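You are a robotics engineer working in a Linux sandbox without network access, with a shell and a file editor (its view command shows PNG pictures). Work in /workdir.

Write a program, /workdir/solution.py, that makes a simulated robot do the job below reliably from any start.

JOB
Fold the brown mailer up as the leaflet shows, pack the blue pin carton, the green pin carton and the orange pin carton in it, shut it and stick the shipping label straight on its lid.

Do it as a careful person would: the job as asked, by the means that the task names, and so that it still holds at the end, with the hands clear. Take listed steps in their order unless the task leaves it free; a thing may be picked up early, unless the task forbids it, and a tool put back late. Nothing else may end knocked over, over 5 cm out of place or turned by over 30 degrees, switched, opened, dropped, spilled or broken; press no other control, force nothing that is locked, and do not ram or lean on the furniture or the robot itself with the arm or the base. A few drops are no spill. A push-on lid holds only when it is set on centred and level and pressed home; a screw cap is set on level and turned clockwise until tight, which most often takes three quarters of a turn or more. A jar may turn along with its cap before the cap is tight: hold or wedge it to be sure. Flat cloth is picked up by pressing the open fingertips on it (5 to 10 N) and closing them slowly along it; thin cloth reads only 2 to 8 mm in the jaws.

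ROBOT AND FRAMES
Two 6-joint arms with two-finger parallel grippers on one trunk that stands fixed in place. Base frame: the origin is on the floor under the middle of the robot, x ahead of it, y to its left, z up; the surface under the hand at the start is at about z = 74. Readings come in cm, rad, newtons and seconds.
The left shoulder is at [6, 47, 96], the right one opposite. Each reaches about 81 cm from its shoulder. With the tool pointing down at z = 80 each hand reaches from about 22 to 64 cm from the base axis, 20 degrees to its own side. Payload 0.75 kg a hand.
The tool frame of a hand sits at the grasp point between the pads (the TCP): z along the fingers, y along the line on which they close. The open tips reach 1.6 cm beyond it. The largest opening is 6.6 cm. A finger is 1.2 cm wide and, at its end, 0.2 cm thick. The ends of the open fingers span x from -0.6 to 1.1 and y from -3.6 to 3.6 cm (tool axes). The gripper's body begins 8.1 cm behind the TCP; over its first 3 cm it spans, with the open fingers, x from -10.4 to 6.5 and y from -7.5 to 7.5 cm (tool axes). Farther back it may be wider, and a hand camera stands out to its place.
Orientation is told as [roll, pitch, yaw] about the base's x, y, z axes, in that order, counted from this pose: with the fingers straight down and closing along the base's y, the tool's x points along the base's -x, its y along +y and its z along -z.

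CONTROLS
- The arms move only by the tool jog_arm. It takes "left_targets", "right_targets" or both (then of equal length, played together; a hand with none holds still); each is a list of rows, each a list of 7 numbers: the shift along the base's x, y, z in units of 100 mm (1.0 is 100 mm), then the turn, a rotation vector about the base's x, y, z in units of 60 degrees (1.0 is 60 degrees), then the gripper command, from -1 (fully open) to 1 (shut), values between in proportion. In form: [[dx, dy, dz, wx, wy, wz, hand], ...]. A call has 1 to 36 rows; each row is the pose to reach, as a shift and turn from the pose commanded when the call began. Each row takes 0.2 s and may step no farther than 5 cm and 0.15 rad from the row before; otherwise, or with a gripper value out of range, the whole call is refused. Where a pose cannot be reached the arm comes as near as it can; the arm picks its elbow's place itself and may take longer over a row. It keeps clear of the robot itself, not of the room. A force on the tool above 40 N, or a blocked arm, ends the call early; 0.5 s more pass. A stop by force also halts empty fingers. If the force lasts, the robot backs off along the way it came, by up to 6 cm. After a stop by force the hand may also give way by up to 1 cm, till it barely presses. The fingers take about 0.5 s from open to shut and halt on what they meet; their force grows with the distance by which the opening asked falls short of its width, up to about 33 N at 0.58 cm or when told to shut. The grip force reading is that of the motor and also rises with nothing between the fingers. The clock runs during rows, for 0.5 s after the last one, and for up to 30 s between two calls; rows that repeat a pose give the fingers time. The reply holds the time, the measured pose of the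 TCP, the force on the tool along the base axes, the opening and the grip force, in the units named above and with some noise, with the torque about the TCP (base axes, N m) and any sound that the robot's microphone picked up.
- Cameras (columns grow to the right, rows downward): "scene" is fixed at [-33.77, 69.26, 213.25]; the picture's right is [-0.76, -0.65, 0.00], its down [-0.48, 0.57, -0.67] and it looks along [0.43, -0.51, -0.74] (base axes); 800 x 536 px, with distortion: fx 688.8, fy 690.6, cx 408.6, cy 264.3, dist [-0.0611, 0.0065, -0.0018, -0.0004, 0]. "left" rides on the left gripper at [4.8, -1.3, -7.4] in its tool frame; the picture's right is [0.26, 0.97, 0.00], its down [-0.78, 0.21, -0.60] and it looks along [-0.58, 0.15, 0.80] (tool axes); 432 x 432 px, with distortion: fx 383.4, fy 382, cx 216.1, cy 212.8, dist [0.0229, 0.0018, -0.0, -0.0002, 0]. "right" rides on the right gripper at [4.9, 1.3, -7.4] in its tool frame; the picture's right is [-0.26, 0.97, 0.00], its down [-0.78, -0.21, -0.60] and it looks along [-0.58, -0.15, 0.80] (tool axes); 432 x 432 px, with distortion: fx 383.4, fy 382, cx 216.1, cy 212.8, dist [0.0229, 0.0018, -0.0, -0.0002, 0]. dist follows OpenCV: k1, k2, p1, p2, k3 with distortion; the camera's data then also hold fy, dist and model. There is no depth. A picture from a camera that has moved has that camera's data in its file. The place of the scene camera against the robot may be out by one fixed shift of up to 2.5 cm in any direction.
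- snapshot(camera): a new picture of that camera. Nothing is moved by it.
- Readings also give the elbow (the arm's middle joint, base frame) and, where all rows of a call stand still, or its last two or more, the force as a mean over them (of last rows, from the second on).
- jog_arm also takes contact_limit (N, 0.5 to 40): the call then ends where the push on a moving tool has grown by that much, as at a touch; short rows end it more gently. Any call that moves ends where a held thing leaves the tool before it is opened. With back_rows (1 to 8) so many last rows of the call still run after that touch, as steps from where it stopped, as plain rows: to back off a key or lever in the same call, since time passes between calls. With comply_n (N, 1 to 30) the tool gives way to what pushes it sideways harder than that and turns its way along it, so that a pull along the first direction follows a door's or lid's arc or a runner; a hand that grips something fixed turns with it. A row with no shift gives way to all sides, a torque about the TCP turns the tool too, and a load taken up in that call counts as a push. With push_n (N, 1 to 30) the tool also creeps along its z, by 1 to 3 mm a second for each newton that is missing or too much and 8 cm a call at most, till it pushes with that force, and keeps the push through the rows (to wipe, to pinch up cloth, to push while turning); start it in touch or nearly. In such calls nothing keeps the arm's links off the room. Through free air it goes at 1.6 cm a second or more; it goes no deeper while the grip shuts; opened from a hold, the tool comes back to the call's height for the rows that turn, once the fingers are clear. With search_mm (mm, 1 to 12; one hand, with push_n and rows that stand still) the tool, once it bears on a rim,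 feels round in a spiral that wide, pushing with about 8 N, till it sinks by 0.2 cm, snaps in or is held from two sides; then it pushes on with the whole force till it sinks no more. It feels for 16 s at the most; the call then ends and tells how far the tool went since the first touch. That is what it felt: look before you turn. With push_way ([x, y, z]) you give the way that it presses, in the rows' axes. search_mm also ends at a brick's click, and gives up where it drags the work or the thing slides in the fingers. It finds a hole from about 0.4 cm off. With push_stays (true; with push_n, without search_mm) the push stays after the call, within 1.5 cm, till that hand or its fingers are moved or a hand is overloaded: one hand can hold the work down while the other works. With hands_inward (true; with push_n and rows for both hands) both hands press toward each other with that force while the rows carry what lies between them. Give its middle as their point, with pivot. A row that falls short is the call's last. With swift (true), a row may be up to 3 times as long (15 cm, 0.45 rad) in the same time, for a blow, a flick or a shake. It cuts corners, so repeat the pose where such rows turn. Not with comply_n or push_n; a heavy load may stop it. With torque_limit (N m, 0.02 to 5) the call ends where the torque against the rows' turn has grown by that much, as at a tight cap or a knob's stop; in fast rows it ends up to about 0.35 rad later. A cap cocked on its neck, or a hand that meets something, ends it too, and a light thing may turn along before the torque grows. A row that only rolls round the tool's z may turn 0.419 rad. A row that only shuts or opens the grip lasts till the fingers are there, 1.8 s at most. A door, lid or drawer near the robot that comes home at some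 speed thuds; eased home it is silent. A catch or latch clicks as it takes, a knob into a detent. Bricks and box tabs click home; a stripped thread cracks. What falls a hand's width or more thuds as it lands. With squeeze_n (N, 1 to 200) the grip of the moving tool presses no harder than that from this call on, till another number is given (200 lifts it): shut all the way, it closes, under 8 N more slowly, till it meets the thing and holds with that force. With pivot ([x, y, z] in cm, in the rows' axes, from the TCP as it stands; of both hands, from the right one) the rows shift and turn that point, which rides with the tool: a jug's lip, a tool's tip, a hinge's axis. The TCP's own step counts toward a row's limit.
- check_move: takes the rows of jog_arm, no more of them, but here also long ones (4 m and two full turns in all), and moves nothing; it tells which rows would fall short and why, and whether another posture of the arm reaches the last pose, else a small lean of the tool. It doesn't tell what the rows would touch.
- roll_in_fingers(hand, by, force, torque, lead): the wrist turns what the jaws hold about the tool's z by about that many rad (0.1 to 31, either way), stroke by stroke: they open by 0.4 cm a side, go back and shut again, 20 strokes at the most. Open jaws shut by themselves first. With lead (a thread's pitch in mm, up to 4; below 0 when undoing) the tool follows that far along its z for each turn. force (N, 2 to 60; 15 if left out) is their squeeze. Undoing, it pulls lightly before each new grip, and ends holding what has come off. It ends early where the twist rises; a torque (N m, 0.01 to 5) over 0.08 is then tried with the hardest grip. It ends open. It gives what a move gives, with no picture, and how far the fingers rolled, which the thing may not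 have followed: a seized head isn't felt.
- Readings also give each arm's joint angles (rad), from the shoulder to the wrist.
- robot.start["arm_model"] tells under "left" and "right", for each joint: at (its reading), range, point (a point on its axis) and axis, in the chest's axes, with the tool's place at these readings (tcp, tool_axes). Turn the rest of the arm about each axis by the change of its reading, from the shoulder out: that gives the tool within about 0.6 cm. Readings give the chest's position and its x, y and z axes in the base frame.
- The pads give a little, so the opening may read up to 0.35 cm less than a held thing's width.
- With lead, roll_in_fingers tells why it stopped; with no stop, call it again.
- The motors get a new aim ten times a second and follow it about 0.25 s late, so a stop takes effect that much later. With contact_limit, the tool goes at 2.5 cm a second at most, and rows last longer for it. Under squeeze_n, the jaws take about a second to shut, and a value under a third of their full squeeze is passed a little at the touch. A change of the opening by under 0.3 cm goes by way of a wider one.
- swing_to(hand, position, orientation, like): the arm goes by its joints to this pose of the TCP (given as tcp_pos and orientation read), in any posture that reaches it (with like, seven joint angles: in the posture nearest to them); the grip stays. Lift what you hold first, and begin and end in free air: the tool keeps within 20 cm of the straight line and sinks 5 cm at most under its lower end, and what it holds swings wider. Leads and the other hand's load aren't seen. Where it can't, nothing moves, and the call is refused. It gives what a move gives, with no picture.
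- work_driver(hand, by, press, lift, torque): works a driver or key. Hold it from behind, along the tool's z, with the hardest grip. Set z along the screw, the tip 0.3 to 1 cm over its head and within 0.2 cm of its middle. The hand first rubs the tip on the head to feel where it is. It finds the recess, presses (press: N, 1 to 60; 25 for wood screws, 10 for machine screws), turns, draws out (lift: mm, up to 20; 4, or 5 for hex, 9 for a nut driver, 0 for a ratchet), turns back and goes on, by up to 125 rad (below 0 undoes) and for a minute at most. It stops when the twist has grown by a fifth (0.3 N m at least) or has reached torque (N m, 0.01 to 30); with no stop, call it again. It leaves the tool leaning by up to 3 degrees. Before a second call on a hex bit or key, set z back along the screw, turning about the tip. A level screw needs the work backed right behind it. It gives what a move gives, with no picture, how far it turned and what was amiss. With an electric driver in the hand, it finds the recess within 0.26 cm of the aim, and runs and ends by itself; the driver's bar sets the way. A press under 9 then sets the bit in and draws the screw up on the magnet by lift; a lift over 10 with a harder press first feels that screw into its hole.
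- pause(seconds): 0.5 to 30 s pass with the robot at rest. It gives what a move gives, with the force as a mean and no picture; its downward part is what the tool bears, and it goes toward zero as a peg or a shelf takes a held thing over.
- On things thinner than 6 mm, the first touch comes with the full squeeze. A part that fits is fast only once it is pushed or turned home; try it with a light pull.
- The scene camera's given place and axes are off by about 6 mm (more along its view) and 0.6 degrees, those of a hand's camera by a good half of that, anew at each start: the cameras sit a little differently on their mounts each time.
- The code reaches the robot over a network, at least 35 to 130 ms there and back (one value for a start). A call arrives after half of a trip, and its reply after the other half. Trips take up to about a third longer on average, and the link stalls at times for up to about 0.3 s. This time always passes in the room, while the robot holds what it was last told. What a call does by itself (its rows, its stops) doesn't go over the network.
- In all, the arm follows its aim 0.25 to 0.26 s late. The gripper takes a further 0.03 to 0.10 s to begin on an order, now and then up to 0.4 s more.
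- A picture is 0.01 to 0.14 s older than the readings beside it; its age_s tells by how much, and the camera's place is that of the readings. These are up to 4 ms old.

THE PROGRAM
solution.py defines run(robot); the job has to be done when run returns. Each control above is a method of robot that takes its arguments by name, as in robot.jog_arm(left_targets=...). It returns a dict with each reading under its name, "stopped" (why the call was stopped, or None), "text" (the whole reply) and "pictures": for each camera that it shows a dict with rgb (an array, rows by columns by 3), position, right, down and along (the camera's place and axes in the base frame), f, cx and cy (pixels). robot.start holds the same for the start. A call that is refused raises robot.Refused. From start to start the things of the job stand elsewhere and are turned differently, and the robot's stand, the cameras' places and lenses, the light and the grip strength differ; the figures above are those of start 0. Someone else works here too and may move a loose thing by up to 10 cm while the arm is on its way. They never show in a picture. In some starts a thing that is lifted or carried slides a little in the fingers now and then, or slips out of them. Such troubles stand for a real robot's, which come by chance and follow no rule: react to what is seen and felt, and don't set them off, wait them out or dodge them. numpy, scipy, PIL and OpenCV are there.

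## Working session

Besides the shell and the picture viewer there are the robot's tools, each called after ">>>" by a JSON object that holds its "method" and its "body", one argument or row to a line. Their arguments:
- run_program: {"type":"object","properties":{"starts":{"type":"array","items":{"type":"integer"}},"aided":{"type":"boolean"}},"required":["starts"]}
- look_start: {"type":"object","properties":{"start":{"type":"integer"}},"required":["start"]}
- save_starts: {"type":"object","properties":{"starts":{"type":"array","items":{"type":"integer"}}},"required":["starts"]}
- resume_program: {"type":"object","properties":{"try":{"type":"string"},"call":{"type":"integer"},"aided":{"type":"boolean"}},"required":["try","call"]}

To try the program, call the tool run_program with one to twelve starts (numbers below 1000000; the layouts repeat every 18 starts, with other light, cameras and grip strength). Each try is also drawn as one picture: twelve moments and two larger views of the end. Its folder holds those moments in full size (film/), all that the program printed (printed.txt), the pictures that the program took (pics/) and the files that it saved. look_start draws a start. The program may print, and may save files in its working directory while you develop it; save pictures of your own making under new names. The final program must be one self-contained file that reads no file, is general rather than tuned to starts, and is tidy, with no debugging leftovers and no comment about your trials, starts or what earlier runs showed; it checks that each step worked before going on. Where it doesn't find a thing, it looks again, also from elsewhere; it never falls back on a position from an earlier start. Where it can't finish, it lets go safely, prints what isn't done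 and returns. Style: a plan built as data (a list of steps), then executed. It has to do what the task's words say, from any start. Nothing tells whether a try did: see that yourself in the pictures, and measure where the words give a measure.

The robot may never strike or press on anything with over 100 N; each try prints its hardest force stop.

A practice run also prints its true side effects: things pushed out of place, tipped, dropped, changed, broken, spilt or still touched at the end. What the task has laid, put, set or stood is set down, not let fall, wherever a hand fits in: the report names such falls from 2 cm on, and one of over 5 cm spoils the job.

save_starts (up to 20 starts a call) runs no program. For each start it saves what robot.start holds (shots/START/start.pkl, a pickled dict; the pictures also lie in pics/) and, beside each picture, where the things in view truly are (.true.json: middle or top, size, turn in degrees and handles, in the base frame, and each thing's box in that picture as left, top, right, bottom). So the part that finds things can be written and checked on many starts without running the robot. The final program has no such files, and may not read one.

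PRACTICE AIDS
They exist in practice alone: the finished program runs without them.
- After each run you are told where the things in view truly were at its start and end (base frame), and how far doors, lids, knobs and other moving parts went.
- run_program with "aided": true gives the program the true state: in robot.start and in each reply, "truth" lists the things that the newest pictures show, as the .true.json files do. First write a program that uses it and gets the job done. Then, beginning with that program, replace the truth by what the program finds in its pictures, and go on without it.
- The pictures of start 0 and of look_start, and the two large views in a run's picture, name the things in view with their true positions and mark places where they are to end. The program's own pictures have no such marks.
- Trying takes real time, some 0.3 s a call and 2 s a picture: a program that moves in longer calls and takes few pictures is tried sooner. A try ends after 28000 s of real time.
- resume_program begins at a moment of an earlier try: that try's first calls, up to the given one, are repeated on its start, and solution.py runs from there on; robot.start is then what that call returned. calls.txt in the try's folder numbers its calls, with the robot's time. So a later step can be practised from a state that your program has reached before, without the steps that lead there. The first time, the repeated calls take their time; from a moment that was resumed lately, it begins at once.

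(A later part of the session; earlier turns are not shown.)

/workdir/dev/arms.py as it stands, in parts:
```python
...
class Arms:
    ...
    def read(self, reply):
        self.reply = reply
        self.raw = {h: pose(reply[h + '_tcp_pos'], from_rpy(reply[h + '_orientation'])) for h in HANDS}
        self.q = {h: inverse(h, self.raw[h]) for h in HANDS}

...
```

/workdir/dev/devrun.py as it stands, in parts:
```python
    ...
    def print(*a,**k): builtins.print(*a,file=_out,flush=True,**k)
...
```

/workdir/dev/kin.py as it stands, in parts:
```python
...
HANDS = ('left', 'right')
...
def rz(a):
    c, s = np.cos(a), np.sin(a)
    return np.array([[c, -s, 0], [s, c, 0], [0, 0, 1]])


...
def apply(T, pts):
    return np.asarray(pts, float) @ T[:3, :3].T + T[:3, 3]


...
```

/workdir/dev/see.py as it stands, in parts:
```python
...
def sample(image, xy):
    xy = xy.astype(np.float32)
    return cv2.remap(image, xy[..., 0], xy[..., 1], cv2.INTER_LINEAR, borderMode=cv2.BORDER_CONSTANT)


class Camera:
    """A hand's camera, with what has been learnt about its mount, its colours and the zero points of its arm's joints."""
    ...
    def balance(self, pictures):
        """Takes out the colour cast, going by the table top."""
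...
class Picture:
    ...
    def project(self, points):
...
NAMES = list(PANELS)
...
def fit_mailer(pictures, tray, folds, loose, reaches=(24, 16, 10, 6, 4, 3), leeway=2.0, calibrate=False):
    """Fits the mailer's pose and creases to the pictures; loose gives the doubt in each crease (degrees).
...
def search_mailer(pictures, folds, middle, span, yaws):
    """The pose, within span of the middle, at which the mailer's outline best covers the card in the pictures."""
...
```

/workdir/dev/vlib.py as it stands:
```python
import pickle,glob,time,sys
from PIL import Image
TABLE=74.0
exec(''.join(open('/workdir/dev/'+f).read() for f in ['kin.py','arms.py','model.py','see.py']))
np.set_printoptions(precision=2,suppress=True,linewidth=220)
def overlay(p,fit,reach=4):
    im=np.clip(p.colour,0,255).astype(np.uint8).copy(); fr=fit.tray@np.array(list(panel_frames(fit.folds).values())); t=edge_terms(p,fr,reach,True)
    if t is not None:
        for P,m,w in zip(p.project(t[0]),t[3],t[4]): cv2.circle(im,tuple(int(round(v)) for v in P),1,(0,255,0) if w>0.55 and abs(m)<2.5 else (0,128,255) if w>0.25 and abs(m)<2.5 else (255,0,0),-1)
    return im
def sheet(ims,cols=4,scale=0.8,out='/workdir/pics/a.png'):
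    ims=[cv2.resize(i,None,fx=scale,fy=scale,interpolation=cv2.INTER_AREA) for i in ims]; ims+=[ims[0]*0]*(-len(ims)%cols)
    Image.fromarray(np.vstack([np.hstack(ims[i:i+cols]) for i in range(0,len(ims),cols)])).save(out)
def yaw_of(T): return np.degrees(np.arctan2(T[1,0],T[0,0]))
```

```bash
cd /workdir/dev; cat x7.py x8.py x9.py dry.py
```

```text
def mirror(hand, T):
    """A pose laid out for the left hand, as it is for this hand."""
    M = np.diag([1, SIDE[hand], 1, 1])
    return M @ T @ M


def on_panel(job, name, **folds):
    return job.tray @ panel_frames({**job.folds, **{k.replace('_', ' '): v for k, v in folds.items()}})[name]


TUCK = [65, 28.2, 8.0]


def tuck_grip(job, lid, a, back=0.0):
    lam, u, v = TUCK
    R = tool([-cos(lam), -sin(lam), 0], UP)
    return on_panel(job, 'tuck', lid=lid, tuck=a) @ pose(np.array([u, v, 0.15]) - back * R[:, 2], R)


WING = [68, 18.8, 14.5]


def wing_grip(job, hand, a, back=0.0):
    e, u, v = WING
    R = tool([-sin(e), -cos(e), 0], -UP)
    return on_panel(job, hand + ' wing', **{hand + '_wing': a}) @ mirror(hand, pose(np.array([u, v, 0.15]) - back * R[:, 2], R))


VEE = [33, 14, 20, 21, 13, 19, 22]


def wing_vee(job, hand, a, lid=0.0, clear=0.0, off=0.15, r=3.3):
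    """One fingertip on the wing, which is bent in so far, and the other one behind the lid."""
    e, dg = blend(a + lid, {30: VEE[:2], 110: VEE[3:5], 160: VEE[5:7]})
    R = tool([-sin(e), -cos(dg) * cos(e), sin(dg) * cos(e)], [0, sin(dg), cos(dg)])
    point = np.array([VEE[2], 9.7 + r * cos(a) + off * sin(a), 0.15 + r * sin(a) - off * cos(a)])
    width = np.clip((point[2] + clear) / R[2, 1], 0, 6.6)
    return way(on_panel(job, 'lid', lid=lid) @ mirror(hand, tip(point, R, TIP + [0, width / 2, 0])), None, width)


CAP = [38, 0, 3.0, -1, 3.5, 3.8]


def tuck_vee(job, hand, lid, a, off=0.0, r1=None, r2=None):
    """One fingertip on the lid and the other one on the tuck flap."""
    lean = np.interp(lid + a, (100, 180), CAP[:2])
    A = apply(inv(job.tray) @ on_panel(job, 'lid', lid=lid), [23.88 - (r1 or CAP[4]), CAP[2], -off])
    B = apply(inv(job.tray) @ on_panel(job, 'tuck', lid=lid, tuck=a), [23.88 + (r2 or CAP[5]), CAP[2], -off])
    y = unit(B - A) * np.sign(CAP[3])
    z = turn(y * np.radians(lean) * np.sign(CAP[3])) @ np.cross(unit(B - A), V)
    return way(job.tray @ mirror(hand, tip((A + B) / 2, tool(z * -np.sign(z[2]), y))), None, min(np.linalg.norm(B - A), 6.6))


def fold_tuck(job, hand):
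    arms = job.arms
    job.moving = ['tuck', 'lid']
    arms.go(free=True, left=[way(shifted(tuck_grip(job, 0, 0, 7), [-4, 4, 0]), ZERO, 5.0), tuck_grip(job, 0, 0, 7)])
    arms.go(step=2, hold=2, left=[tuck_grip(job, 0, 0), way(None, None, 1.5), way(None, None, 0.0)])
    S(job, 'pinched', hand)
    arms.go(step=1.5, left=[way(tuck_grip(job, b, 0), -5 * UP) for b in (15, 30, 45)])
    S(job, 'lid', hand)
    arms.go(step=2, left=[tuck_grip(job, b, 0) for b in (25, 5, -8)])
    S(job, 'lid back', hand)
    for stage in ((20, 40), (60, 80, 100, 120)):
        arms.go(step=1.5, left=[way(tuck_grip(job, -3, a), ZERO) for a in stage])
        S(job, f'tuck {stage[-1]}', hand)
    arms.go(step=2, left=[tuck_grip(job, -3, 95), tuck_grip(job, -3, 72), way(None, None, 4.0), way(), tuck_grip(job, 0, 68, 7)])
    job.folds['tuck'] = 66
    job.moving = []
    job.look()


def start_wings(job):
    arms = job.arms
    job.moving = [h + ' wing' for h in HANDS]
    arms.go(free=True, **{h: [way(shifted(wing_grip(job, h, 0, 6), [0, SIDE[h] * 8, 2]), ZERO, 5.0), shifted(wing_grip(job, h, 0, 1), [0, SIDE[h] * 5, 1])] for h in HANDS})
    arms.go(step=2, hold=2, **{h: [wing_grip(job, h, 0), way(None, None, 1.5), way(None, None, 0.0)] for h in HANDS})
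    S(job, 'pinched', *HANDS)
    arms.go(step=1.5, **{h: [wing_grip(job, h, a) for a in (20, 40, 60)] for h in HANDS})
    S(job, 'wings', *HANDS)
    arms.go(step=2, **{h: [wing_grip(job, h, 35), way(None, None, 4.5), way(), shifted(wing_grip(job, h, 30, 1), [-2, SIDE[h] * 5, 1])] for h in HANDS})
    job.folds.update({h + ' wing': 28 for h in HANDS})
    job.look()


def guide_wings(job):
    arms = job.arms
    job.moving = ['lid']
    now = job.folds.get('lid', 0)
    arms.go(free=True, **{h: wing_vee(job, h, -15, now, 3, 0.5, 9) for h in HANDS})
    arms.go(step=1.5, **{h: [wing_vee(job, h, -5, now, 3, 0.8, 4)] + [wing_vee(job, h, a, now, c) for a, c in ((30, 2), (65, 1.5), (90, 1), (110, 0.3))] for h in HANDS})
    job.folds.update({h + ' wing': 105 for h in HANDS})
    S(job, 'in', *HANDS)
    for stage in ((12, 25), (38, 52)):
        arms.go(step=1.2, **{h: [wing_vee(job, h, 110, b) for b in stage] for h in HANDS})
        job.folds['lid'] = stage[-1]
        S(job, f'lid {stage[-1]}', *HANDS)
    arms.go(step=1.5, **{h: [wing_vee(job, h, 95, 42, 1.0), wing_vee(job, h, 80, 36, 2.5, 3), wing_vee(job, h, 60, 32, 2.5, 7)] for h in HANDS})
    job.folds['lid'] = 30
    job.folds.update({h + ' wing': 88 for h in HANDS})
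    job.look()


def shut_lid(job, hand):
    arms = job.arms

    def on_lid(lid, off=0.0, force=0.0):
        R = ry(-np.radians(12)) @ rz(np.pi / 2) @ DOWN
        return way(job.tray @ mirror(hand, tip(apply(inv(job.tray) @ on_panel(job, 'lid', lid=lid), [22.3, CAP[2], -off]), R, TIP + [0, 0.5, 0])), -force * UP, 1.0)
    job.moving = ['lid']
    now = job.folds['lid']
    arms.go(free=True, **{hand: way(shifted(tuck_vee(job, hand, now, 64, 0.8)[0], [0, SIDE[hand] * 4, 6]), ZERO, 6.6), OTHER[hand]: aside(job, OTHER[hand])})
    arms.go(step=1.5, **{hand: [tuck_vee(job, hand, now, 64, 0.8), tuck_vee(job, hand, 38, 70), tuck_vee(job, hand, 42, 90), tuck_vee(job, hand, 46, 122)]})
    job.folds.update(lid=46, tuck=120)
    S(job, 'tuck bent', hand)
    arms.go(step=1, **{hand: [tuck_vee(job, hand, 55, 122), tuck_vee(job, hand, 63, 120)]})
    job.folds.update(lid=63)
    S(job, 'tuck in', hand)
    arms.go(step=1, **{hand: [tuck_vee(job, hand, 68, 105, r2=2.0), tuck_vee(job, hand, 73, 98, 0.2, r2=0.2)]})
    job.folds.update(lid=73, tuck=100)
    S(job, 'lower', hand)
    arms.go(step=0.6, hold=2, **{hand: [on_lid(78), on_lid(90, force=5), on_lid(92, force=16)]})
    job.folds.update(lid=90, tuck=90)
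    S(job, 'shut', hand)
    arms.go(step=1, **{hand: [on_lid(90), on_lid(90, 7)]})
    arms.go(free=True, **{hand: aside(job, hand)})
    job.look()


PLAN = PLAN[:-4] + [(fold_tuck, 'left'), (start_wings,), (guide_wings,), (shut_lid, 'left')]


def camera_at(hand, eye, target, up):
    s = SIDE[hand]
    C = np.array([[0.26 * s, 0.97, 0], [-0.78, 0.21 * s, -0.6], [-0.58, 0.15 * s, 0.8]]).T
    z = unit(np.array(target) - eye); x = unit(np.cross(z, up)); W = np.c_[x, np.cross(z, x), z]
    Uu, _, Vt = np.linalg.svd(W @ C.T); R = Uu @ Vt
    return pose(np.array(eye) - R @ [4.87, -1.3 * s, -7.4], R)


AZ, EL, FL = 75, 25, 1


def label_grip(frame, back=0.0, width=0.0):
    R = tool([cos(AZ) * cos(EL), sin(AZ) * cos(EL), -sin(EL)], FL * UP)
    return frame @ tip(np.array([-4.5, -2.2, 0]) - back * R[:, 2] * [1, 1, 0], R, TIP)


def peep(job, tag):
    if not DRY:
        job.arms.robot.snapshot(camera='left'); job.arms.robot.snapshot(camera='right')
        t = job.arms.robot.truth['shipping label']; print(tag, apply(inv(job.tray), t['centre']), t['yaw'], t['tilt'], t['foot_top_z'], job.arms.robot.truth['brown mailer']['centre'], job.arms.force('right'), job.arms.opening('right'))


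def take_label(job):
    arms = job.arms
    F = pose([43.1, -52.7, 81.5], rz(np.radians(-18)))
    arms.go(free=True, right=[way(shifted(label_grip(F, 5), 8 * UP), ZERO, 3.0), label_grip(F, 5)], left=way(camera_at('left', np.array([30, -8, 94.0]), [42, -50, 83], -UP), ZERO, 6.6))
    arms.settle('right')
    arms.go(step=1.5, right=label_grip(F))
    peep(job, 'open')
    arms.go(hold=2, right=[way(None, None, 1.2), way(None, None, 0.0)])
    peep(job, 'shut')
    arms.go(step=0.7, right=label_grip(F @ pose([-1, 0, 3])))
    peep(job, 'up 3')
    arms.go(step=0.7, right=label_grip(F @ pose([-2, 0, 9])))
    peep(job, 'up 9')
    job.label = F


def lay_label(job):
    arms = job.arms
    B = job.tray @ pose([0.1, 0, 7.5])
    arms.go(free=True, left=camera_at('left', apply(B, [-2, 24, 9]), apply(B, [0, 0, 3]), -UP))
    arms.go(right=[label_grip(pose([40, -28, 92])), label_grip(B @ pose([2.0, 2.2, 8]))])
    arms.settle('right')
    peep(job, 'over')
    for du, dv, z in ((2.0, 2.2, 6), (1.1, 1.3, 4.5), (0.45, 0.6, 3), (0, 0, 1.0)):
        arms.go(step=0.7, right=label_grip(B @ pose([du, dv, z])))
        peep(job, f'lower {z}')


def free_label(job):
    arms = job.arms
    B = job.tray @ pose([0.1, 0, 7.5])
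    R = slant(1, 100, 25, 90)
    press(job, 10, 4.0, left=B @ tip([2.0, 2.0, 0], R))
    peep(job, 'pressed')
    arms.go(step=0.5, right=[way(label_grip(B @ pose([0, 0, 1.4])), None, 1.2), way(), label_grip(B @ pose([0, 0, 1.2]), 1.5)])
    peep(job, 'out 1.5')
    arms.go(step=0.5, right=label_grip(B @ pose([0, 0, 1.2]), 4))
    peep(job, 'out 4')
    arms.go(right=label_grip(B @ pose([0, 0, 5]), 10))
    arms.go(free=True, right=way(camera_at('right', apply(B, [-4, -20, 10]), apply(B, [0, 0, 0]), -UP), None, 6.6))
    peep(job, 'away')
    let_go(job, 'left', rise=6)
    peep(job, 'left up')


PLAN = PLAN + [(take_label,), (lay_label,), (free_label,)]


def nudge(job):
    arms = job.arms
    B = job.tray @ pose([0.1, 0, 7.5])
    arms.go(step=0.5, right=label_grip(B @ pose([0, -1.5, 1])))
    peep(job, 'right 1.5')
    arms.go(step=0.5, angle=0.05, right=label_grip(B @ pose([0, -1.5, 1], rz(0.15))))
    peep(job, 'turned 8.6')
    arms.go(step=0.5, angle=0.05, right=label_grip(B @ pose([0, 1.0, 1])))
    peep(job, 'left 1')
    arms.go(step=1, right=label_grip(B @ pose([0, 1.0, 9])))
    peep(job, 'up')


PLAN = PLAN + [(nudge,)]
import sys
from scipy.spatial import cKDTree
from PIL import Image
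DRY=True; RESUME=None; STOP=None
src=open('/workdir/dev/dz.py').read()
exec(''.join(open('/workdir/dev/'+f).read() for f in ['kin.py','arms.py','model.py']+sys.argv[1].split(',')+['devrun.py']))
exec(src[src.index('def loft'):].replace('def hand(','def handpts(').replace('=hand(T,w)','=handpts(T,w)').replace('pr(hand(T,w))','pr(handpts(T,w))'))
class Fake:
    Refused=ValueError; truth={}
    start={'left_tcp_pos':[34.3,8.5,101],'right_tcp_pos':[33,-25,107],'left_orientation':[0,0,0],'right_orientation':[0,0,0],'left_grip_width':6.6,'right_grip_width':6.6,'clock':0}
clock=[0]; ROWS={}; ims=[]; DRAW=[int(x) for x in sys.argv[3].split(',')] if len(sys.argv)>3 else []; count=[0]
_commands=Arms.commands
def commands(s,h,rows,moving): ROWS[h]=(rows,moving); return _commands(s,h,rows,moving)
Arms.commands=commands
_go=Arms.go
def go(s,**k):
    before=dict(job.folds); _go(s,**k); count[0]+=1
    mv=set(getattr(job,'moving',[]))
    for n,(p,*_) in PANELS.items():
        if p in mv and not p in('front','back') or (p in mv and p=='back' and 'lid' in mv) or (p in mv and p=='front' and len(mv)==1): mv.add(n)
    F=panel_frames(job.folds); worst={}; m=PART!='tip'
    def rep(k,D,i): 
        j=np.argmin(np.where(m,D,99))
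        if D[j]<worst.get(k,(0.7,))[0]: worst[k]=(D[j],PART[j],i)
    n=len(ROWS['left'][0])
    for i in range(n):
        PP={}
        for h in HANDS:
            T,f,w=ROWS[h][0][i]; P=PP[h]=handpts(T,w)
            if not ROWS[h][1] or all(np.allclose(r[0],T) for r in ROWS[h][0]) and n>1: continue
            q=inverse(h,T); d=np.linalg.norm(T[:3,3]-T[:3,2]*WRIST-[6,47*SIDE[h],96])
            if d>58.5: worst[h[0]+' far']=min(worst.get(h[0]+' far',(0,)),(-d,'',i))
            if q[4]<0.3: worst[h[0]+' sing']=min(worst.get(h[0]+' sing',(9,)),(q[4],'',i))
            if abs(q[5])>2.9 or q[4]>2.1 or abs(q[3])>2.8: worst[h[0]+' lim']=(0,str(q),i)
            rep(h[0]+' table',P[:,2]-74,i); rep(h[0]+' plate',np.hypot(np.maximum(P[:,0]-19,0),np.maximum(P[:,2]-83,0))-0.5,i)
            rep(h[0]+' feeder',np.hypot(np.maximum(P[:,1]-(job.lane-35),0),np.maximum(P[:,2]-81.6,0)),i) if getattr(job,'feeder_check',True) else 0
            for nm,M in F.items():
                if nm not in mv: rep(h[0]+' '+nm,pdist(apply(inv(job.tray@M),P),PANELS[nm][3]),i)
        gg,ii=cKDTree(PP['left']).query(PP['right'],distance_upper_bound=3); g=gg.min()
        if g<worst.get('hands',(2.2,))[0]: worst['hands']=(g,PART[ii[gg.argmin()]]+'-'+PART[gg.argmin()],i)
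    if worst: print(f'  #{count[0]} line {sys._getframe(1).f_lineno-LINE0} {sys._getframe(1).f_code.co_name} n={n}:',' '.join(f'[{k} {v[0]:.1f} {v[1]}@{v[2]}]' for k,v in worst.items()))
    if count[0] in DRAW: PEND.append(1)
PEND=[]
def flush():
    if PEND: PEND.clear(); ims.append(draw(job.tray,job.folds,**{h:(job.arms.aim[h],job.arms.width[h]) for h in HANDS}))
def S(job,tag='',*hands):
    flush()
    if getattr(job,'moving',[]):
        import io,contextlib; b=io.StringIO()
        with contextlib.redirect_stdout(b): check('',job.tray,job.folds,**{h:(job.arms.aim[h],job.arms.width[h]) for h in HANDS})
        if '[' in b.getvalue() and len(sys.argv)>3: print(f'    at #{count[0]}',tag,b.getvalue().strip())
LINE0=''.join(open('/workdir/dev/'+f).read() for f in ['kin.py','arms.py','model.py']).count('\n')
Arms.go=go
def joints(h,T):
    q=inverse(h,T)
    if q is None: raise Trouble(f'{h} {T[:3,3]} unreachable')
    return q
def send(s,c,swift,tries=0):
    for h in HANDS:
        prev=s.command[h]
        for T,_ in c[h]:
            d,a=gap(prev,T); prev=T
            if d>(15 if swift else 5) or a>(0.45 if swift else 0.15): print('  ROW TOO LONG',count[0]+1,h,round(d,1),round(a,2))
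        s.command[h]=prev; s.q[h]=inverse(h,s.aim[h])
    clock[0]+=0.2*len(c['left'])+0.65
Arms.send=send
Arms.pause=lambda s,seconds: clock.__setitem__(0,clock[0]+seconds)
job=Job(Fake()); job.lane=float(sys.argv[2]); job.tray=pose([33,job.lane,74])
for p in PLAN:
    print('==',p[0].__name__,p[1:],round(clock[0]),'#',count[0]); p[0](job,*p[1:])
print('end',clock[0])
if ims: save(ims)
```

```bash
cd /workdir/dev; cat v1.py v2.py dz.py; ls /workdir/runs | tail -20; cat /workdir/shots/7/pics/*scene*.true.json | head -c 5000
```

```text
exec(open('/workdir/dev/vlib.py').read())
for d in sorted(glob.glob('/workdir/runs/068*')):
    log=pickle.load(open(d+'/log.pkl','rb')); st=log[0][2]; cams={h:Camera(h,st) for h in HANDS}
    pics=[Picture(cams[h],st['pictures'][h]) for h in HANDS]+[Picture(cams[k['camera']],r['pictures'][k['camera']]) for n,k,r in log if n=='snapshot' and k['camera']!='scene']
    for h in HANDS: cams[h].balance([p for p in pics if p.camera.hand==h])
    m=[t for t in st['truth'] if t['name']=='brown mailer'][0]; t=time.time()
    B=search_mailer(pics,{},(31,-2),20,range(-42,43,4)); t1=time.time()-t
    f=fit_mailer(pics,B,{},{n:0.1 for n in NAMES},(48,40,32,24,16,10,6,4,3,3),leeway=4,calibrate=True)
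    print(d[-7:],'true',m['centre'],m['yaw']+90,'coarse',B[:2,3],yaw_of(B).round(),'fit',f.tray[:3,3],yaw_of(f.tray).round(1),f.matched,round(f.share,2),round(t1,1),round(time.time()-t,1))
    for h in HANDS: print('  ',h,cams[h].gain,np.degrees(cams[h].error[:6]),cams[h].error[6:9],np.degrees(cams[h].error[9:]),'play',np.degrees(np.std([p.play for p in pics if p.camera.hand==h],0)))
    if d.endswith(sys.argv[1]): sheet([overlay(p,f) for p in pics],6,0.6)
exec(open('/workdir/dev/vlib.py').read())
acc={}
for d in sorted(glob.glob('/workdir/runs/068*')):
    log=pickle.load(open(d+'/log.pkl','rb')); st=log[0][2]; cams={h:Camera(h,st) for h in HANDS}
    pics=[Picture(cams[h],st['pictures'][h]) for h in HANDS]+[Picture(cams[k['camera']],r['pictures'][k['camera']]) for n,k,r in log if n=='snapshot' and k['camera']!='scene']
    for h in HANDS: cams[h].balance([p for p in pics if p.camera.hand==h])
    B=search_mailer(pics,{},(31,-2),20,range(-42,43,4))
    f=fit_mailer(pics,B,{},{n:0.1 for n in NAMES},(48,40,32,24,16,10,6,4,3,3),leeway=4,calibrate=True)
    fr=f.tray@np.array(list(panel_frames(f.folds).values()))
    for p in pics:
        t=edge_terms(p,fr,8,False)
        if t is None: continue
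        L=apply(inv(f.tray),t[0]); sl=p.slope(t[0],t[2])
        for l,m,w,s in zip(L,t[3],t[4],sl):
            i=np.argmin(np.linalg.norm(EDGE[:,:2]-[l[0],abs(l[1])],axis=1))
            if w>0.9: acc.setdefault(i,[]).append(m/np.linalg.norm(s[:2]))
last=None
for i in sorted(acc):
    k=(OWNER[i],*OUTWARD[i].round(2))
    if k!=last: print('\n',NAMES[OWNER[i]],EDGE[i,:2],end=': ')
    last=k; print(f'{np.median(acc[i]):.2f}',end=' ')
import sys; RESUME=None
exec(open('/workdir/dev/kin.py').read()+open('/workdir/dev/model.py').read()+open('/workdir/dev/core2.py').read().replace("open('out.txt','w')","sys.stdout"))
from PIL import Image
def loft(secs,n=7):
    P=[]
    for (z0,*a),(z1,*b) in zip(secs,secs[1:]):
        for t in np.linspace(0,1,int(abs(z1-z0)/0.5)+2):
            x0,x1,y0,y1=np.array(a)+t*(np.array(b)-a); z=z0+t*(z1-z0)
            xs=np.linspace(x0,x1,int((x1-x0)/0.6)+2); ys=np.linspace(y0,y1,int((y1-y0)/0.6)+2)
            P+=[(x,y,z) for x in xs for y in ys if t in(0,1) or x in(x0,x1) or y in(y0,y1)]
    return np.array(P)
FING=loft([(1.6,0,1.05,0,0.2),(-0.5,-0.9,1.4,0.1,1.1),(-3.8,-2.4,2.0,0.35,2.5),(-5.3,-2.9,2.9,0.45,2.6),(-7,-2,2,0.6,2.6)])
BODY=np.r_[loft([(-7,-2,2,-7.5,7.5),(-10.5,-2.8,2.8,-7.5,7.5)]),loft([(-7.2,2.8,6.6,-2.5,2.5),(-9.7,2.8,6.6,-2.5,2.5)]),loft([(-10.5,-3.8,2.8,-1.8,1.8),(-13.6,-3.8,2.5,-1.8,1.8),(-14,-3.6,3.6,-3.7,3.7),(-23,-3.6,3.6,-3.7,3.7)]),loft([(-9.6,-10.4,-3.8,-2.2,2.2),(-14.3,-10.4,-3.8,-2.2,2.2)])]
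def hand(T,w): return apply(T,np.r_[FING+[0,w/2,0],FING*[1,-1,1]-[0,w/2,0],BODY])
PART=np.array(['tip' if z>-0.6 else 'finger' for z in FING[:,2]]*2+['cam' if x>2.81 and z>-10 else 'stub' if x<-3.81 else 'rail' if z>-10.6 else 'wrist' for x,y,z in BODY])
def pdist(Q,poly):
    poly=np.array(poly); d=np.roll(poly,-1,0)-poly; n=np.c_[-d[:,1],d[:,0]]/np.linalg.norm(d,axis=1)[:,None]
    if (n*(poly.mean(0)-poly)).sum()>0: n=-n
    e=np.maximum((Q[:,:2]@n.T-(n*poly).sum(1)).max(1),0)
    return np.hypot(e,np.maximum(np.abs(Q[:,2]-0.15)-0.15,0))
def check(tag,B,folds,lim=0.7,**hands):
    from scipy.spatial import cKDTree
    F=panel_frames(folds); out=[]; PP=[]
    for h,T in hands.items():
        T,w=T if isinstance(T,tuple) else (T,0)
        q=inverse(h,T); d=np.linalg.norm(T[:3,3]-T[:3,2]*WRIST-[6,47*SIDE[h],96])
        o=f'{h[0]} d={d:.0f}'
        if q is None: o+=' UNREACH'
        else:
            o+=f' q3={np.degrees(q[3]):.0f} q4={np.degrees(q[4]):.0f} q5={np.degrees(q[5]):.0f}'
            if (q<Q_LOW+0.05).any() or (q>Q_HIGH-0.05).any(): o+=' LIMIT'
        P=hand(T,w); PP.append(P); m=PART!='tip'
        def rep(n,D):
            i=np.argmin(np.where(m,D,99)); return f' [{n}:{PART[i]} {D[i]:.1f}]' if D[i]<lim else ''
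        o+=rep('table',P[:,2]-74)+rep('plate',np.hypot(np.maximum(P[:,0]-19,0),np.maximum(P[:,2]-83,0))-0.5)
        for n,M in F.items(): o+=rep(n,pdist(apply(inv(B@M),P),PANELS[n][3]))
        out.append(o)
    if len(PP)==2: out.append(f'gap {cKDTree(PP[0]).query(PP[1])[0].min():.1f}')
    print(tag,' | '.join(out))
def draw(B,folds,**hands):
    F=panel_frames(folds); ims=[]
    for az,el in ((180,89),(180,0),(-90,0),(215,30)):
        R=(rz(np.radians(az))@ry(-np.radians(el))); V=np.array([R[:,1],-R[:,2],R[:,0]]); im=np.full((400,450,3),255,np.uint8)
        pr=lambda P:((P-B[:3,3]-[0,0,7])@V.T*[8,8,1]+[225,220,0])
        for h,T in hands.items():
            T,w=T if isinstance(T,tuple) else (T,0)
            for x,y,z in pr(hand(T,w)): cv2.circle(im,(int(x),int(y)),1,(90,90,255) if h=='left' else (60,160,60),-1)
        for n,M in F.items(): cv2.polylines(im,[pr(apply(B@M,np.c_[PANELS[n][3],[0.15]*len(PANELS[n][3])]))[:,:2].astype(np.int32)],True,(170,80,0),1,cv2.LINE_AA)
        ims.append(im)
    return np.hstack(ims)
def save(ims): Image.fromarray(np.vstack(ims)).save('/workdir/pics/a.png')
053_start7
054_start7
055_start7
056_start7
057_start7
058_start7
059_start7
060_start7
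061_start7
062_start7
063_start7
064_start7
065_start7
066_start7
067_start7
068_start13
068_start17
068_start3
068_start7
069_start7
{"time_s": 0.0, "things": [{"name": "brown mailer", "centre": [34.5, -1.0, 74.1], "size": [21.6, 11.3, 0.3], "yaw": -88.0, "tilt": 0, "foot_top_z": [74.0, 74.3], "box": [400, 295, 472, 356]}, {"name": "blue pin carton", "centre": [51.0, 28.6, 74.8], "size": [15.6, 3.0, 1.6], "yaw": -180.0, "tilt": 0, "foot_top_z": [74.0, 75.6], "box": [285, 363, 354, 395]}, {"name": "brown mailer inside", "top": [34.9, -1.0, 74.3], "size": [17.2, 8.6], "yaw": -88.0}, {"name": "green pin carton", "centre": [52.8, 21.8, 74.8], "size": [15.6, 3.0, 1.6], "yaw": -9.0, "tilt": 0, "foot_top_z": [74.0, 75.6], "box": [296, 341, 359, 377]}, {"name": "orange pin carton", "centre": [55.2, 35.8, 74.8], "size": [15.6, 3.0, 1.6], "yaw": -17.0, "tilt": 0, "foot_top_z": [74.0, 75.6], "box": [256, 372, 316, 418]}, {"name": "shipping label", "centre": [43.1, -52.7, 81.5], "size": [7.6, 11.4, 0.0], "yaw": -108.0, "tilt": 0, "foot_top_z": [81.4, 81.6], "box": [460, 191, 496, 211]}, {"name": "brown mailer right outer wall", "centre": [35.1, -15.5, 74.1], "moves": "turns", "axis": [-1.0, -0.04, 0.0], "pivot": [34.9, -11.8, 74.1], "now": -0.0, "shut_open": [90.0, 0.0], "box": [431, 280, 481, 304]}, {"name": "brown mailer left inner wall", "centre": [33.7, 21.4, 74.1], "handles": [[33.6, 24.2, 74.1]], "moves": "turns", "axis": [1.0, 0.04, 0.0], "pivot": [33.8, 17.8, 74.1], "now": 0.0, "shut_open": [90.0, 0.0], "box": [377, 366, 434, 399]}, {"name": "brown mailer right front ear", "centre": [25.8, -14.4, 74.1], "handles": [[26.3, -16.3, 74.1]], "moves": "turns", "axis": [-1.0, -0.04, 0.0], "pivot": [25.5, -11.8, 74.1], "now": -0.0, "shut_open": [90.0, 0.0], "box": [474, 294, 487, 308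]}, {"name": "brown mailer left wall top", "centre": [33.8, 17.5, 74.1], "moves": "turns", "axis": [1.0, 0.04, 0.0], "pivot": [33.8, 17.1, 74.1], "now": 0.0, "shut_open": [90.0, 0.0], "box": [389, 364, 435, 377]}, {"name": "brown mailer right wall top", "centre": [35.2, -19.5, 74.1], "moves": "turns", "axis": [-1.0, -0.04, 0.0], "pivot": [35.2, -19.1, 74.1], "now": 0.0, "shut_open": [90.0, 0.0], "box": [441, 279, 480, 288]}, {"name": "brown mailer front wall", "centre": [25.2, -1.4, 74.1], "moves": "turns", "axis": [-0.04, 1.0, 0.0], "pivot": [28.9, -1.2, 74.1], "now": -0.0, "shut_open": [90.0, 0.0], "box": [447, 304, 488, 363]}, {"name": "brown mailer right back ear", "centre": [44.2, -13.7, 74.1], "handles": [[43.8, -15.6, 74.1]], "moves": "turns", "axis": [-1.0, -0.04, 0.0], "pivot": [44.3, -11.1, 74.1], "now": 0.0, "shut_open": [90.0, 0.0], "box": [405, 280, 435, 295]}, {"name": "brown mailer left outer wall", "centre": [34.0, 13.5, 74.1], "moves": "turns", "axis": [1.0, 0.04, 0.0], "pivot": [34.1, 9.8, 74.1], "now": -0.0, "shut_open": [90.0, 0.0], "box": [388, 344, 446, 377]}, {"name": "brown mailer back wall", "centre": [43.8, -0.7, 74.1], "moves": "turns", "axis": [0.04, -1.0, 0.0], "pivot": [40.2, -0.8, 74.1], "now": -0.0, "shut_open": [90.0, 0.0], "box": [372, 290, 431, 344]}, {"name": "brown mailer left back ear", "centre": [43.2, 12.3, 74.1], "handles": [[42.7, 14.2, 74.1]], "moves": "turns", "axis": [1.0, 0.04, 0.0], "pivot": [43.5, 9.8, 74.1], "now": 0.0, "shut_open": [90.0, 0.0], "box": [370, 337, 399, 357]}]}
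```

View /workdir/start0/pics/000_scene.png

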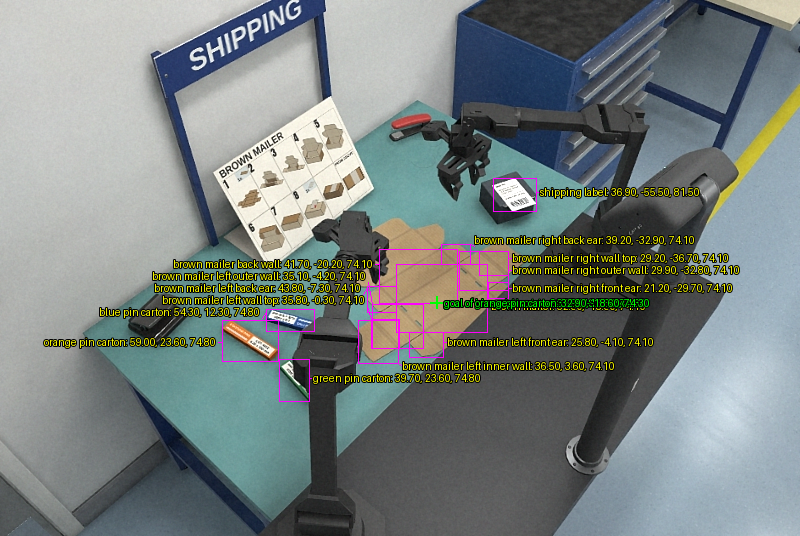

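```bash
cd /workdir/dev; cat > lay2.py <<'E'
import pickle,glob,json
for s in range(18):
    T={}
    for f in glob.glob(f'/workdir/shots/{s}/pics/*.true.json'):
        for t in json.load(open(f))['things']: T[t['name']]=t
    g=lambda n,o=0:(f"({T[n]['centre'][0]:.0f},{T[n]['centre'][1]:.0f},{(T[n]['yaw']+o+90)%180-90:.0f})" if n in T else '-')
    print(s,'M',g('brown mailer',90),'B',g('blue pin carton'),'G',g('green pin carton'),'O',g('orange pin carton'),'L',g('shipping label',90),[n for n in T if 'mailer' not in n and 'carton' not in n and 'label' not in n])
E
python3 lay2.py; cat > v3.py <<'E'
exec(open('/workdir/dev/vlib.py').read())
ims=[]
for d in sorted(glob.glob('/workdir/runs/068*')):
    log=pickle.load(open(d+'/log.pkl','rb')); st=log[0][2]
    P=[r['pictures'][k['camera']]['rgb'] for n,k,r in log if n=='snapshot' and k['camera']!='scene']
    ims+=P[:4]
sheet(ims,4,0.75)
E
python3 v3.py
```

```text
0 M (32,-18,-10) B (54,12,23) G (40,24,-7) O (59,24,7) L (37,-56,-24) []
1 M (34,-4,-26) B (54,20,-32) G (45,31,-2) O (34,46,-48) L (36,-45,9) []
2 M (32,14,-20) B (45,56,16) G (52,34,76) O (27,43,39) L (50,-32,23) []
3 M (30,-5,28) B (36,21,-7) G (32,30,7) O (43,36,-3) L (51,-39,33) []
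4 M (35,-13,-33) B (27,19,12) G (46,22,12) O (38,41,49) L (50,-44,15) []
5 M (30,-5,16) B (41,30,-8) G (34,37,3) O (42,49,-54) L (46,-34,5) []
6 M (35,-9,20) B (42,25,-2) G (42,32,8) O (46,44,77) L (49,-41,30) []
7 M (34,-1,2) B (51,29,0) G (53,22,-9) O (55,36,-17) L (43,-53,-18) []
8 M (29,0,30) B (39,31,-14) G (41,38,0) O (26,46,13) L (34,-42,25) []
9 M (32,-6,-12) B (51,23,-35) G (42,33,6) O (32,47,-63) L (37,-44,-34) []
10 M (34,-7,18) B (55,21,-43) G (33,28,25) O (40,44,-66) L (36,-43,-23) []
11 M (29,1,-9) B (53,25,15) G (39,39,0) O (39,53,-35) L (44,-37,19) []
12 M (29,-18,-30) B (32,17,-5) G (36,23,-6) O (39,31,-6) L (45,-50,-3) []
13 M (28,9,8) B (50,33,30) G (27,44,9) O (50,48,-15) L (32,-36,30) []
14 M (32,-8,-3) B (53,22,41) G (35,28,5) O (34,42,-49) L (54,-45,-18) []
15 M (35,-14,-29) B (51,17,-21) G (38,30,-2) O (42,37,10) L (37,-48,-28) []
16 M (32,-2,-6) B (49,26,-17) G (46,33,6) O (60,40,-69) L (49,-43,31) []
17 M (26,11,32) B (34,39,13) G (26,50,7) O (40,56,-6) L (45,-34,-1) []
```

View /workdir/pics/a.png

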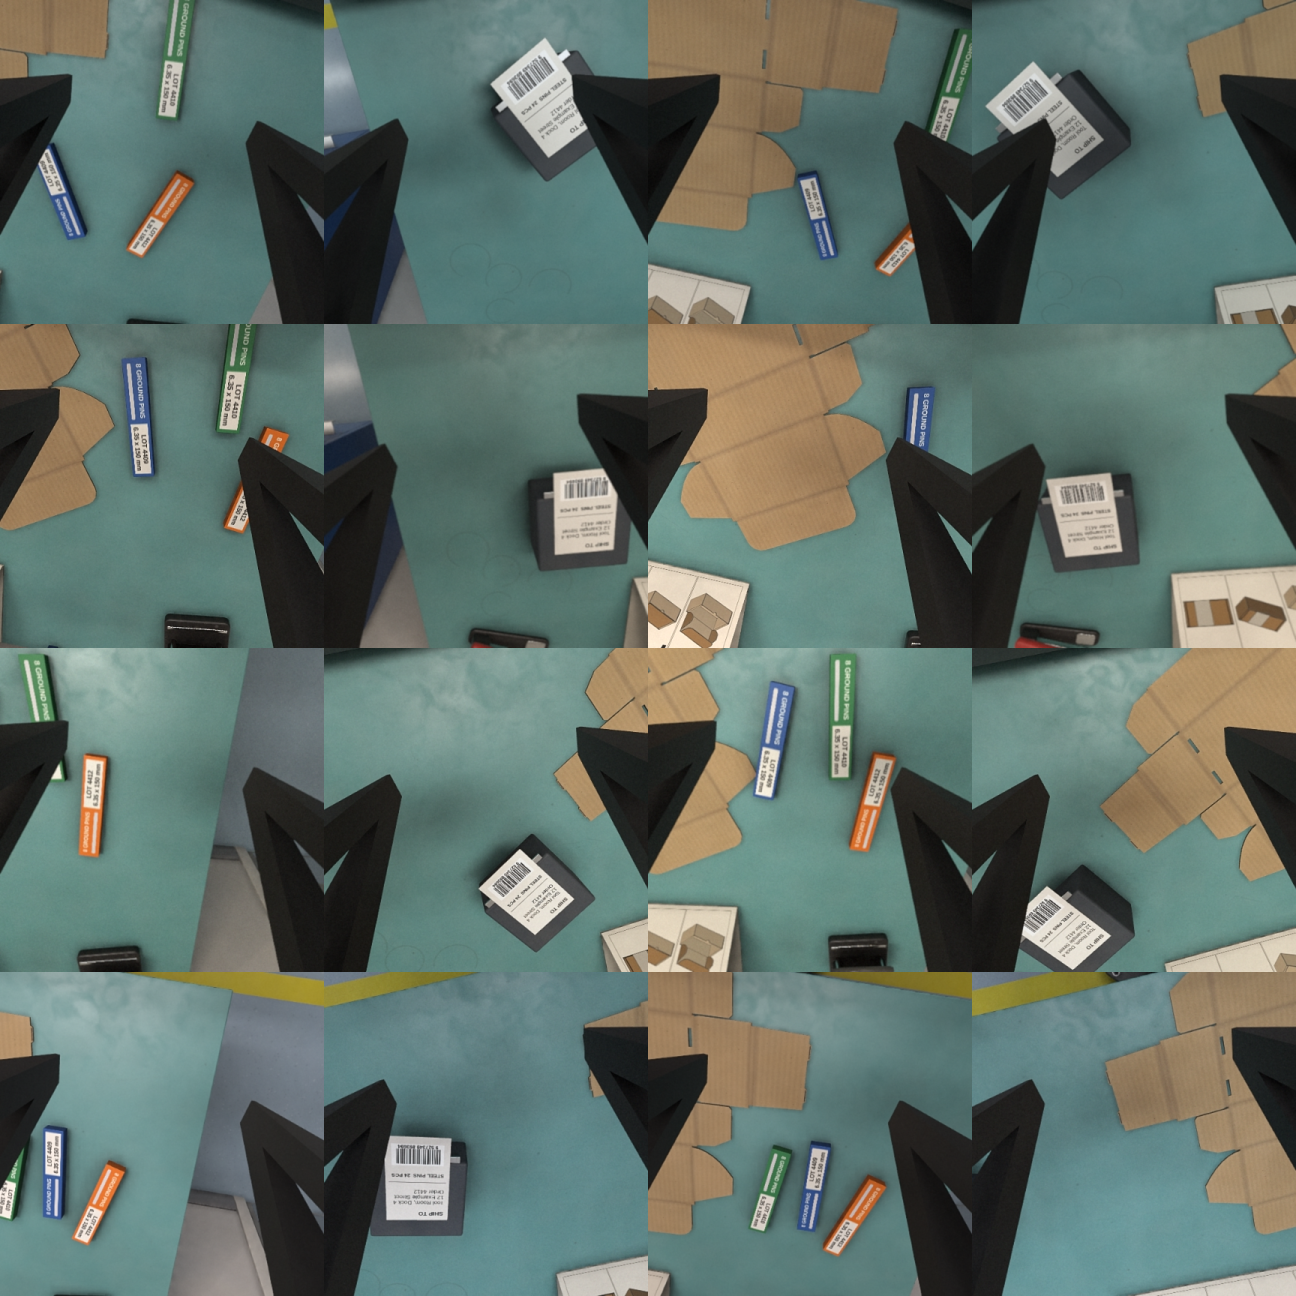

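```bash
cd /workdir/dev; cat >> vlib.py <<'E'
def load_survey(d):
    log=pickle.load(open(d+'/log.pkl','rb')); st=log[0][2]; cams={h:Camera(h,st) for h in HANDS}
    pics=[Picture(cams[h],st['pictures'][h]) for h in HANDS]+[Picture(cams[k['camera']],r['pictures'][k['camera']]) for n,k,r in log if n=='snapshot' and k['camera']!='scene'][:16]
    for h in HANDS: cams[h].balance([p for p in pics if p.camera.hand==h])
    B=search_mailer(pics,{},(31,-2),20,range(-42,43,4))
    f=fit_mailer(pics,B,{},{n:0.1 for n in NAMES},(48,40,32,24,16,10,6,4,3,3),leeway=4,calibrate=True)
    T={}
    for n,k,r in log: T.update({t['name']:t for t in r.get('truth',[]) if t['name'] not in T})
    return pics,f,T,log
E
cat > v3.py <<'E'
exec(open('/workdir/dev/vlib.py').read())
from scipy.cluster.vq import kmeans2
for d in sorted(glob.glob('/workdir/runs/068*')):
    pics,f,T,log=load_survey(d); print(d[-7:])
    for n in ('blue pin carton','green pin carton','orange pin carton','shipping label'):
        t=T[n]; a,b=np.meshgrid(np.linspace(-.45,.45,40)*t['size'][0],np.linspace(-.4,.4,12)*t['size'][1]); P=np.dstack([a,b,0*a+t['size'][2]/2])@rz(np.radians(t['yaw'])).T+t['centre']
        c=np.concatenate([sample(p.colour,p.project(P)).reshape(-1,3) for p in pics[2:6]]); c=c[c.max(1)>55]; L=np.log(c+6); X=np.c_[L[:,0]-L[:,1],L[:,2]-L[:,1],L[:,1]]
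        m,l=kmeans2(X,3,minit='++',seed=1); print('  ',n[:6],[(m[i].round(2).tolist(),int((l==i).sum())) for i in range(3)])
    a,b=np.meshgrid(np.linspace(-5,20,40),np.linspace(-8,8,12)); P=apply(f.tray,np.dstack([a,b,0*a]))
    for h in HANDS:
        c=np.concatenate([sample(p.colour,p.project(P)).reshape(-1,3) for p in pics if p.camera.hand==h]); c=c[c.max(1)>55]; L=np.log(c+6); X=np.c_[L[:,0]-L[:,1],L[:,2]-L[:,1],L[:,1]]; print('   card',np.percentile(X,[3,50,97],axis=0).T.round(2).tolist())
E
python3 v3.py
```

```text
start13
   blue p [([-0.10999999940395355, -0.0, 5.360000133514404], 345), ([-0.4300000071525574, 0.4099999964237213, 4.639999866485596], 306), ([-0.18000000715255737, 0.11999999731779099, 5.099999904632568], 276)]
   green  [([-0.5400000214576721, -0.28999999165534973, 4.849999904632568], 346), ([-0.7699999809265137, -0.41999998688697815, 4.199999809265137], 34), ([-0.15000000596046448, -0.05999999865889549, 5.25], 495)]
   orange [([0.47999998927116394, -0.6800000071525574, 4.539999961853027], 218), ([-0.05000000074505806, -0.05999999865889549, 5.300000190734863], 366), ([0.28999999165534973, -0.3700000047683716, 4.989999771118164], 156)]
   shippi [([-0.10999999940395355, -0.019999999552965164, 5.449999809265137], 416), ([-0.10999999940395355, -0.019999999552965164, 5.199999809265137], 288), ([-0.10999999940395355, -0.019999999552965164, 4.889999866485596], 120)]
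   card [[0.05, 0.07, 0.09], [-0.3, -0.28, -0.25], [4.71, 5.03, 5.17]]
   card [[0.04, 0.05, 0.07], [-0.3, -0.29, -0.26], [4.68, 4.98, 5.1]]
start17
   blue p [([-0.15000000596046448, 0.05999999865889549, 5.230000019073486], 366), ([-0.27000001072883606, 0.1899999976158142, 4.239999771118164], 7), ([-0.4099999964237213, 0.41999998688697815, 4.630000114440918], 358)]
   green  [([-0.18000000715255737, -0.09000000357627869, 5.0], 118), ([-0.6000000238418579, -0.3499999940395355, 4.71999979019165], 119), ([-0.12999999523162842, -0.05000000074505806, 5.360000133514404], 147)]
   orange [([-0.05000000074505806, -0.07000000029802322, 5.199999809265137], 123), ([0.009999999776482582, -0.11999999731779099, 4.409999847412109], 16), ([0.4300000071525574, -0.6499999761581421, 4.789999961853027], 66)]
   shippi [([-0.11999999731779099, -0.0, 4.800000190734863], 37), ([-0.10999999940395355, -0.019999999552965164, 5.480000019073486], 546), ([-0.10999999940395355, -0.019999999552965164, 5.25], 361)]
   card [[0.05, 0.07, 0.09], [-0.3, -0.28, -0.25], [4.74, 5.01, 5.11]]
   card [[0.04, 0.06, 0.07], [-0.3, -0.29, -0.26], [4.67, 4.96, 5.05]]
_start3
   blue p [([-0.11999999731779099, -0.009999999776482582, 5.420000076293945], 187), ([-0.38999998569488525, 0.4099999964237213, 4.730000019073486], 159), ([-0.20000000298023224, 0.14000000059604645, 5.130000114440918], 134)]
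   green  [([-0.1899999976158142, -0.07999999821186066, 5.269999980926514], 412), ([-0.5699999928474426, -0.3100000023841858, 4.619999885559082], 35), ([-0.5699999928474426, -0.3199999928474426, 5.010000228881836], 306)]
   orange [([0.38999998569488525, -0.5699999928474426, 4.75], 316), ([-0.07999999821186066, -0.05000000074505806, 5.320000171661377], 390), ([0.12999999523162842, -0.2199999988079071, 5.099999904632568], 254)]
   shippi [([-0.10999999940395355, -0.009999999776482582, 5.420000076293945], 656), ([-0.10999999940395355, 0.009999999776482582, 4.760000228881836], 87), ([-0.10999999940395355, -0.0, 5.179999828338623], 217)]
   card [[0.04, 0.05, 0.07], [-0.3, -0.29, -0.26], [4.78, 5.04, 5.14]]
   card [[0.05, 0.06, 0.08], [-0.3, -0.28, -0.26], [4.72, 4.99, 5.06]]
_start7
   blue p [([-0.18000000715255737, 0.10999999940395355, 5.119999885559082], 254), ([-0.4399999976158142, 0.4000000059604645, 4.670000076293945], 346), ([-0.11999999731779099, 0.009999999776482582, 5.420000076293945], 360)]
   green  [([-0.23999999463558197, -0.11999999731779099, 5.139999866485596], 197), ([-0.12999999523162842, -0.03999999910593033, 5.429999828338623], 299), ([-0.6100000143051147, -0.30000001192092896, 4.880000114440918], 235)]
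   orange [([0.30000001192092896, -0.4099999964237213, 5.050000190734863], 290), ([-0.05000000074505806, -0.05999999865889549, 5.349999904632568], 429), ([0.5, -0.7300000190734863, 4.570000171661377], 241)]
   shippi [([-0.10999999940395355, -0.019999999552965164, 5.190000057220459], 123), ([-0.10999999940395355, -0.029999999329447746, 5.409999847412109], 284), ([-0.11999999731779099, -0.009999999776482582, 4.940000057220459], 72)]
   card [[0.05, 0.06, 0.07], [-0.29, -0.28, -0.25], [4.88, 5.04, 5.16]]
   card [[0.04, 0.05, 0.06], [-0.3, -0.28, -0.26], [4.81, 4.96, 5.11]]
```

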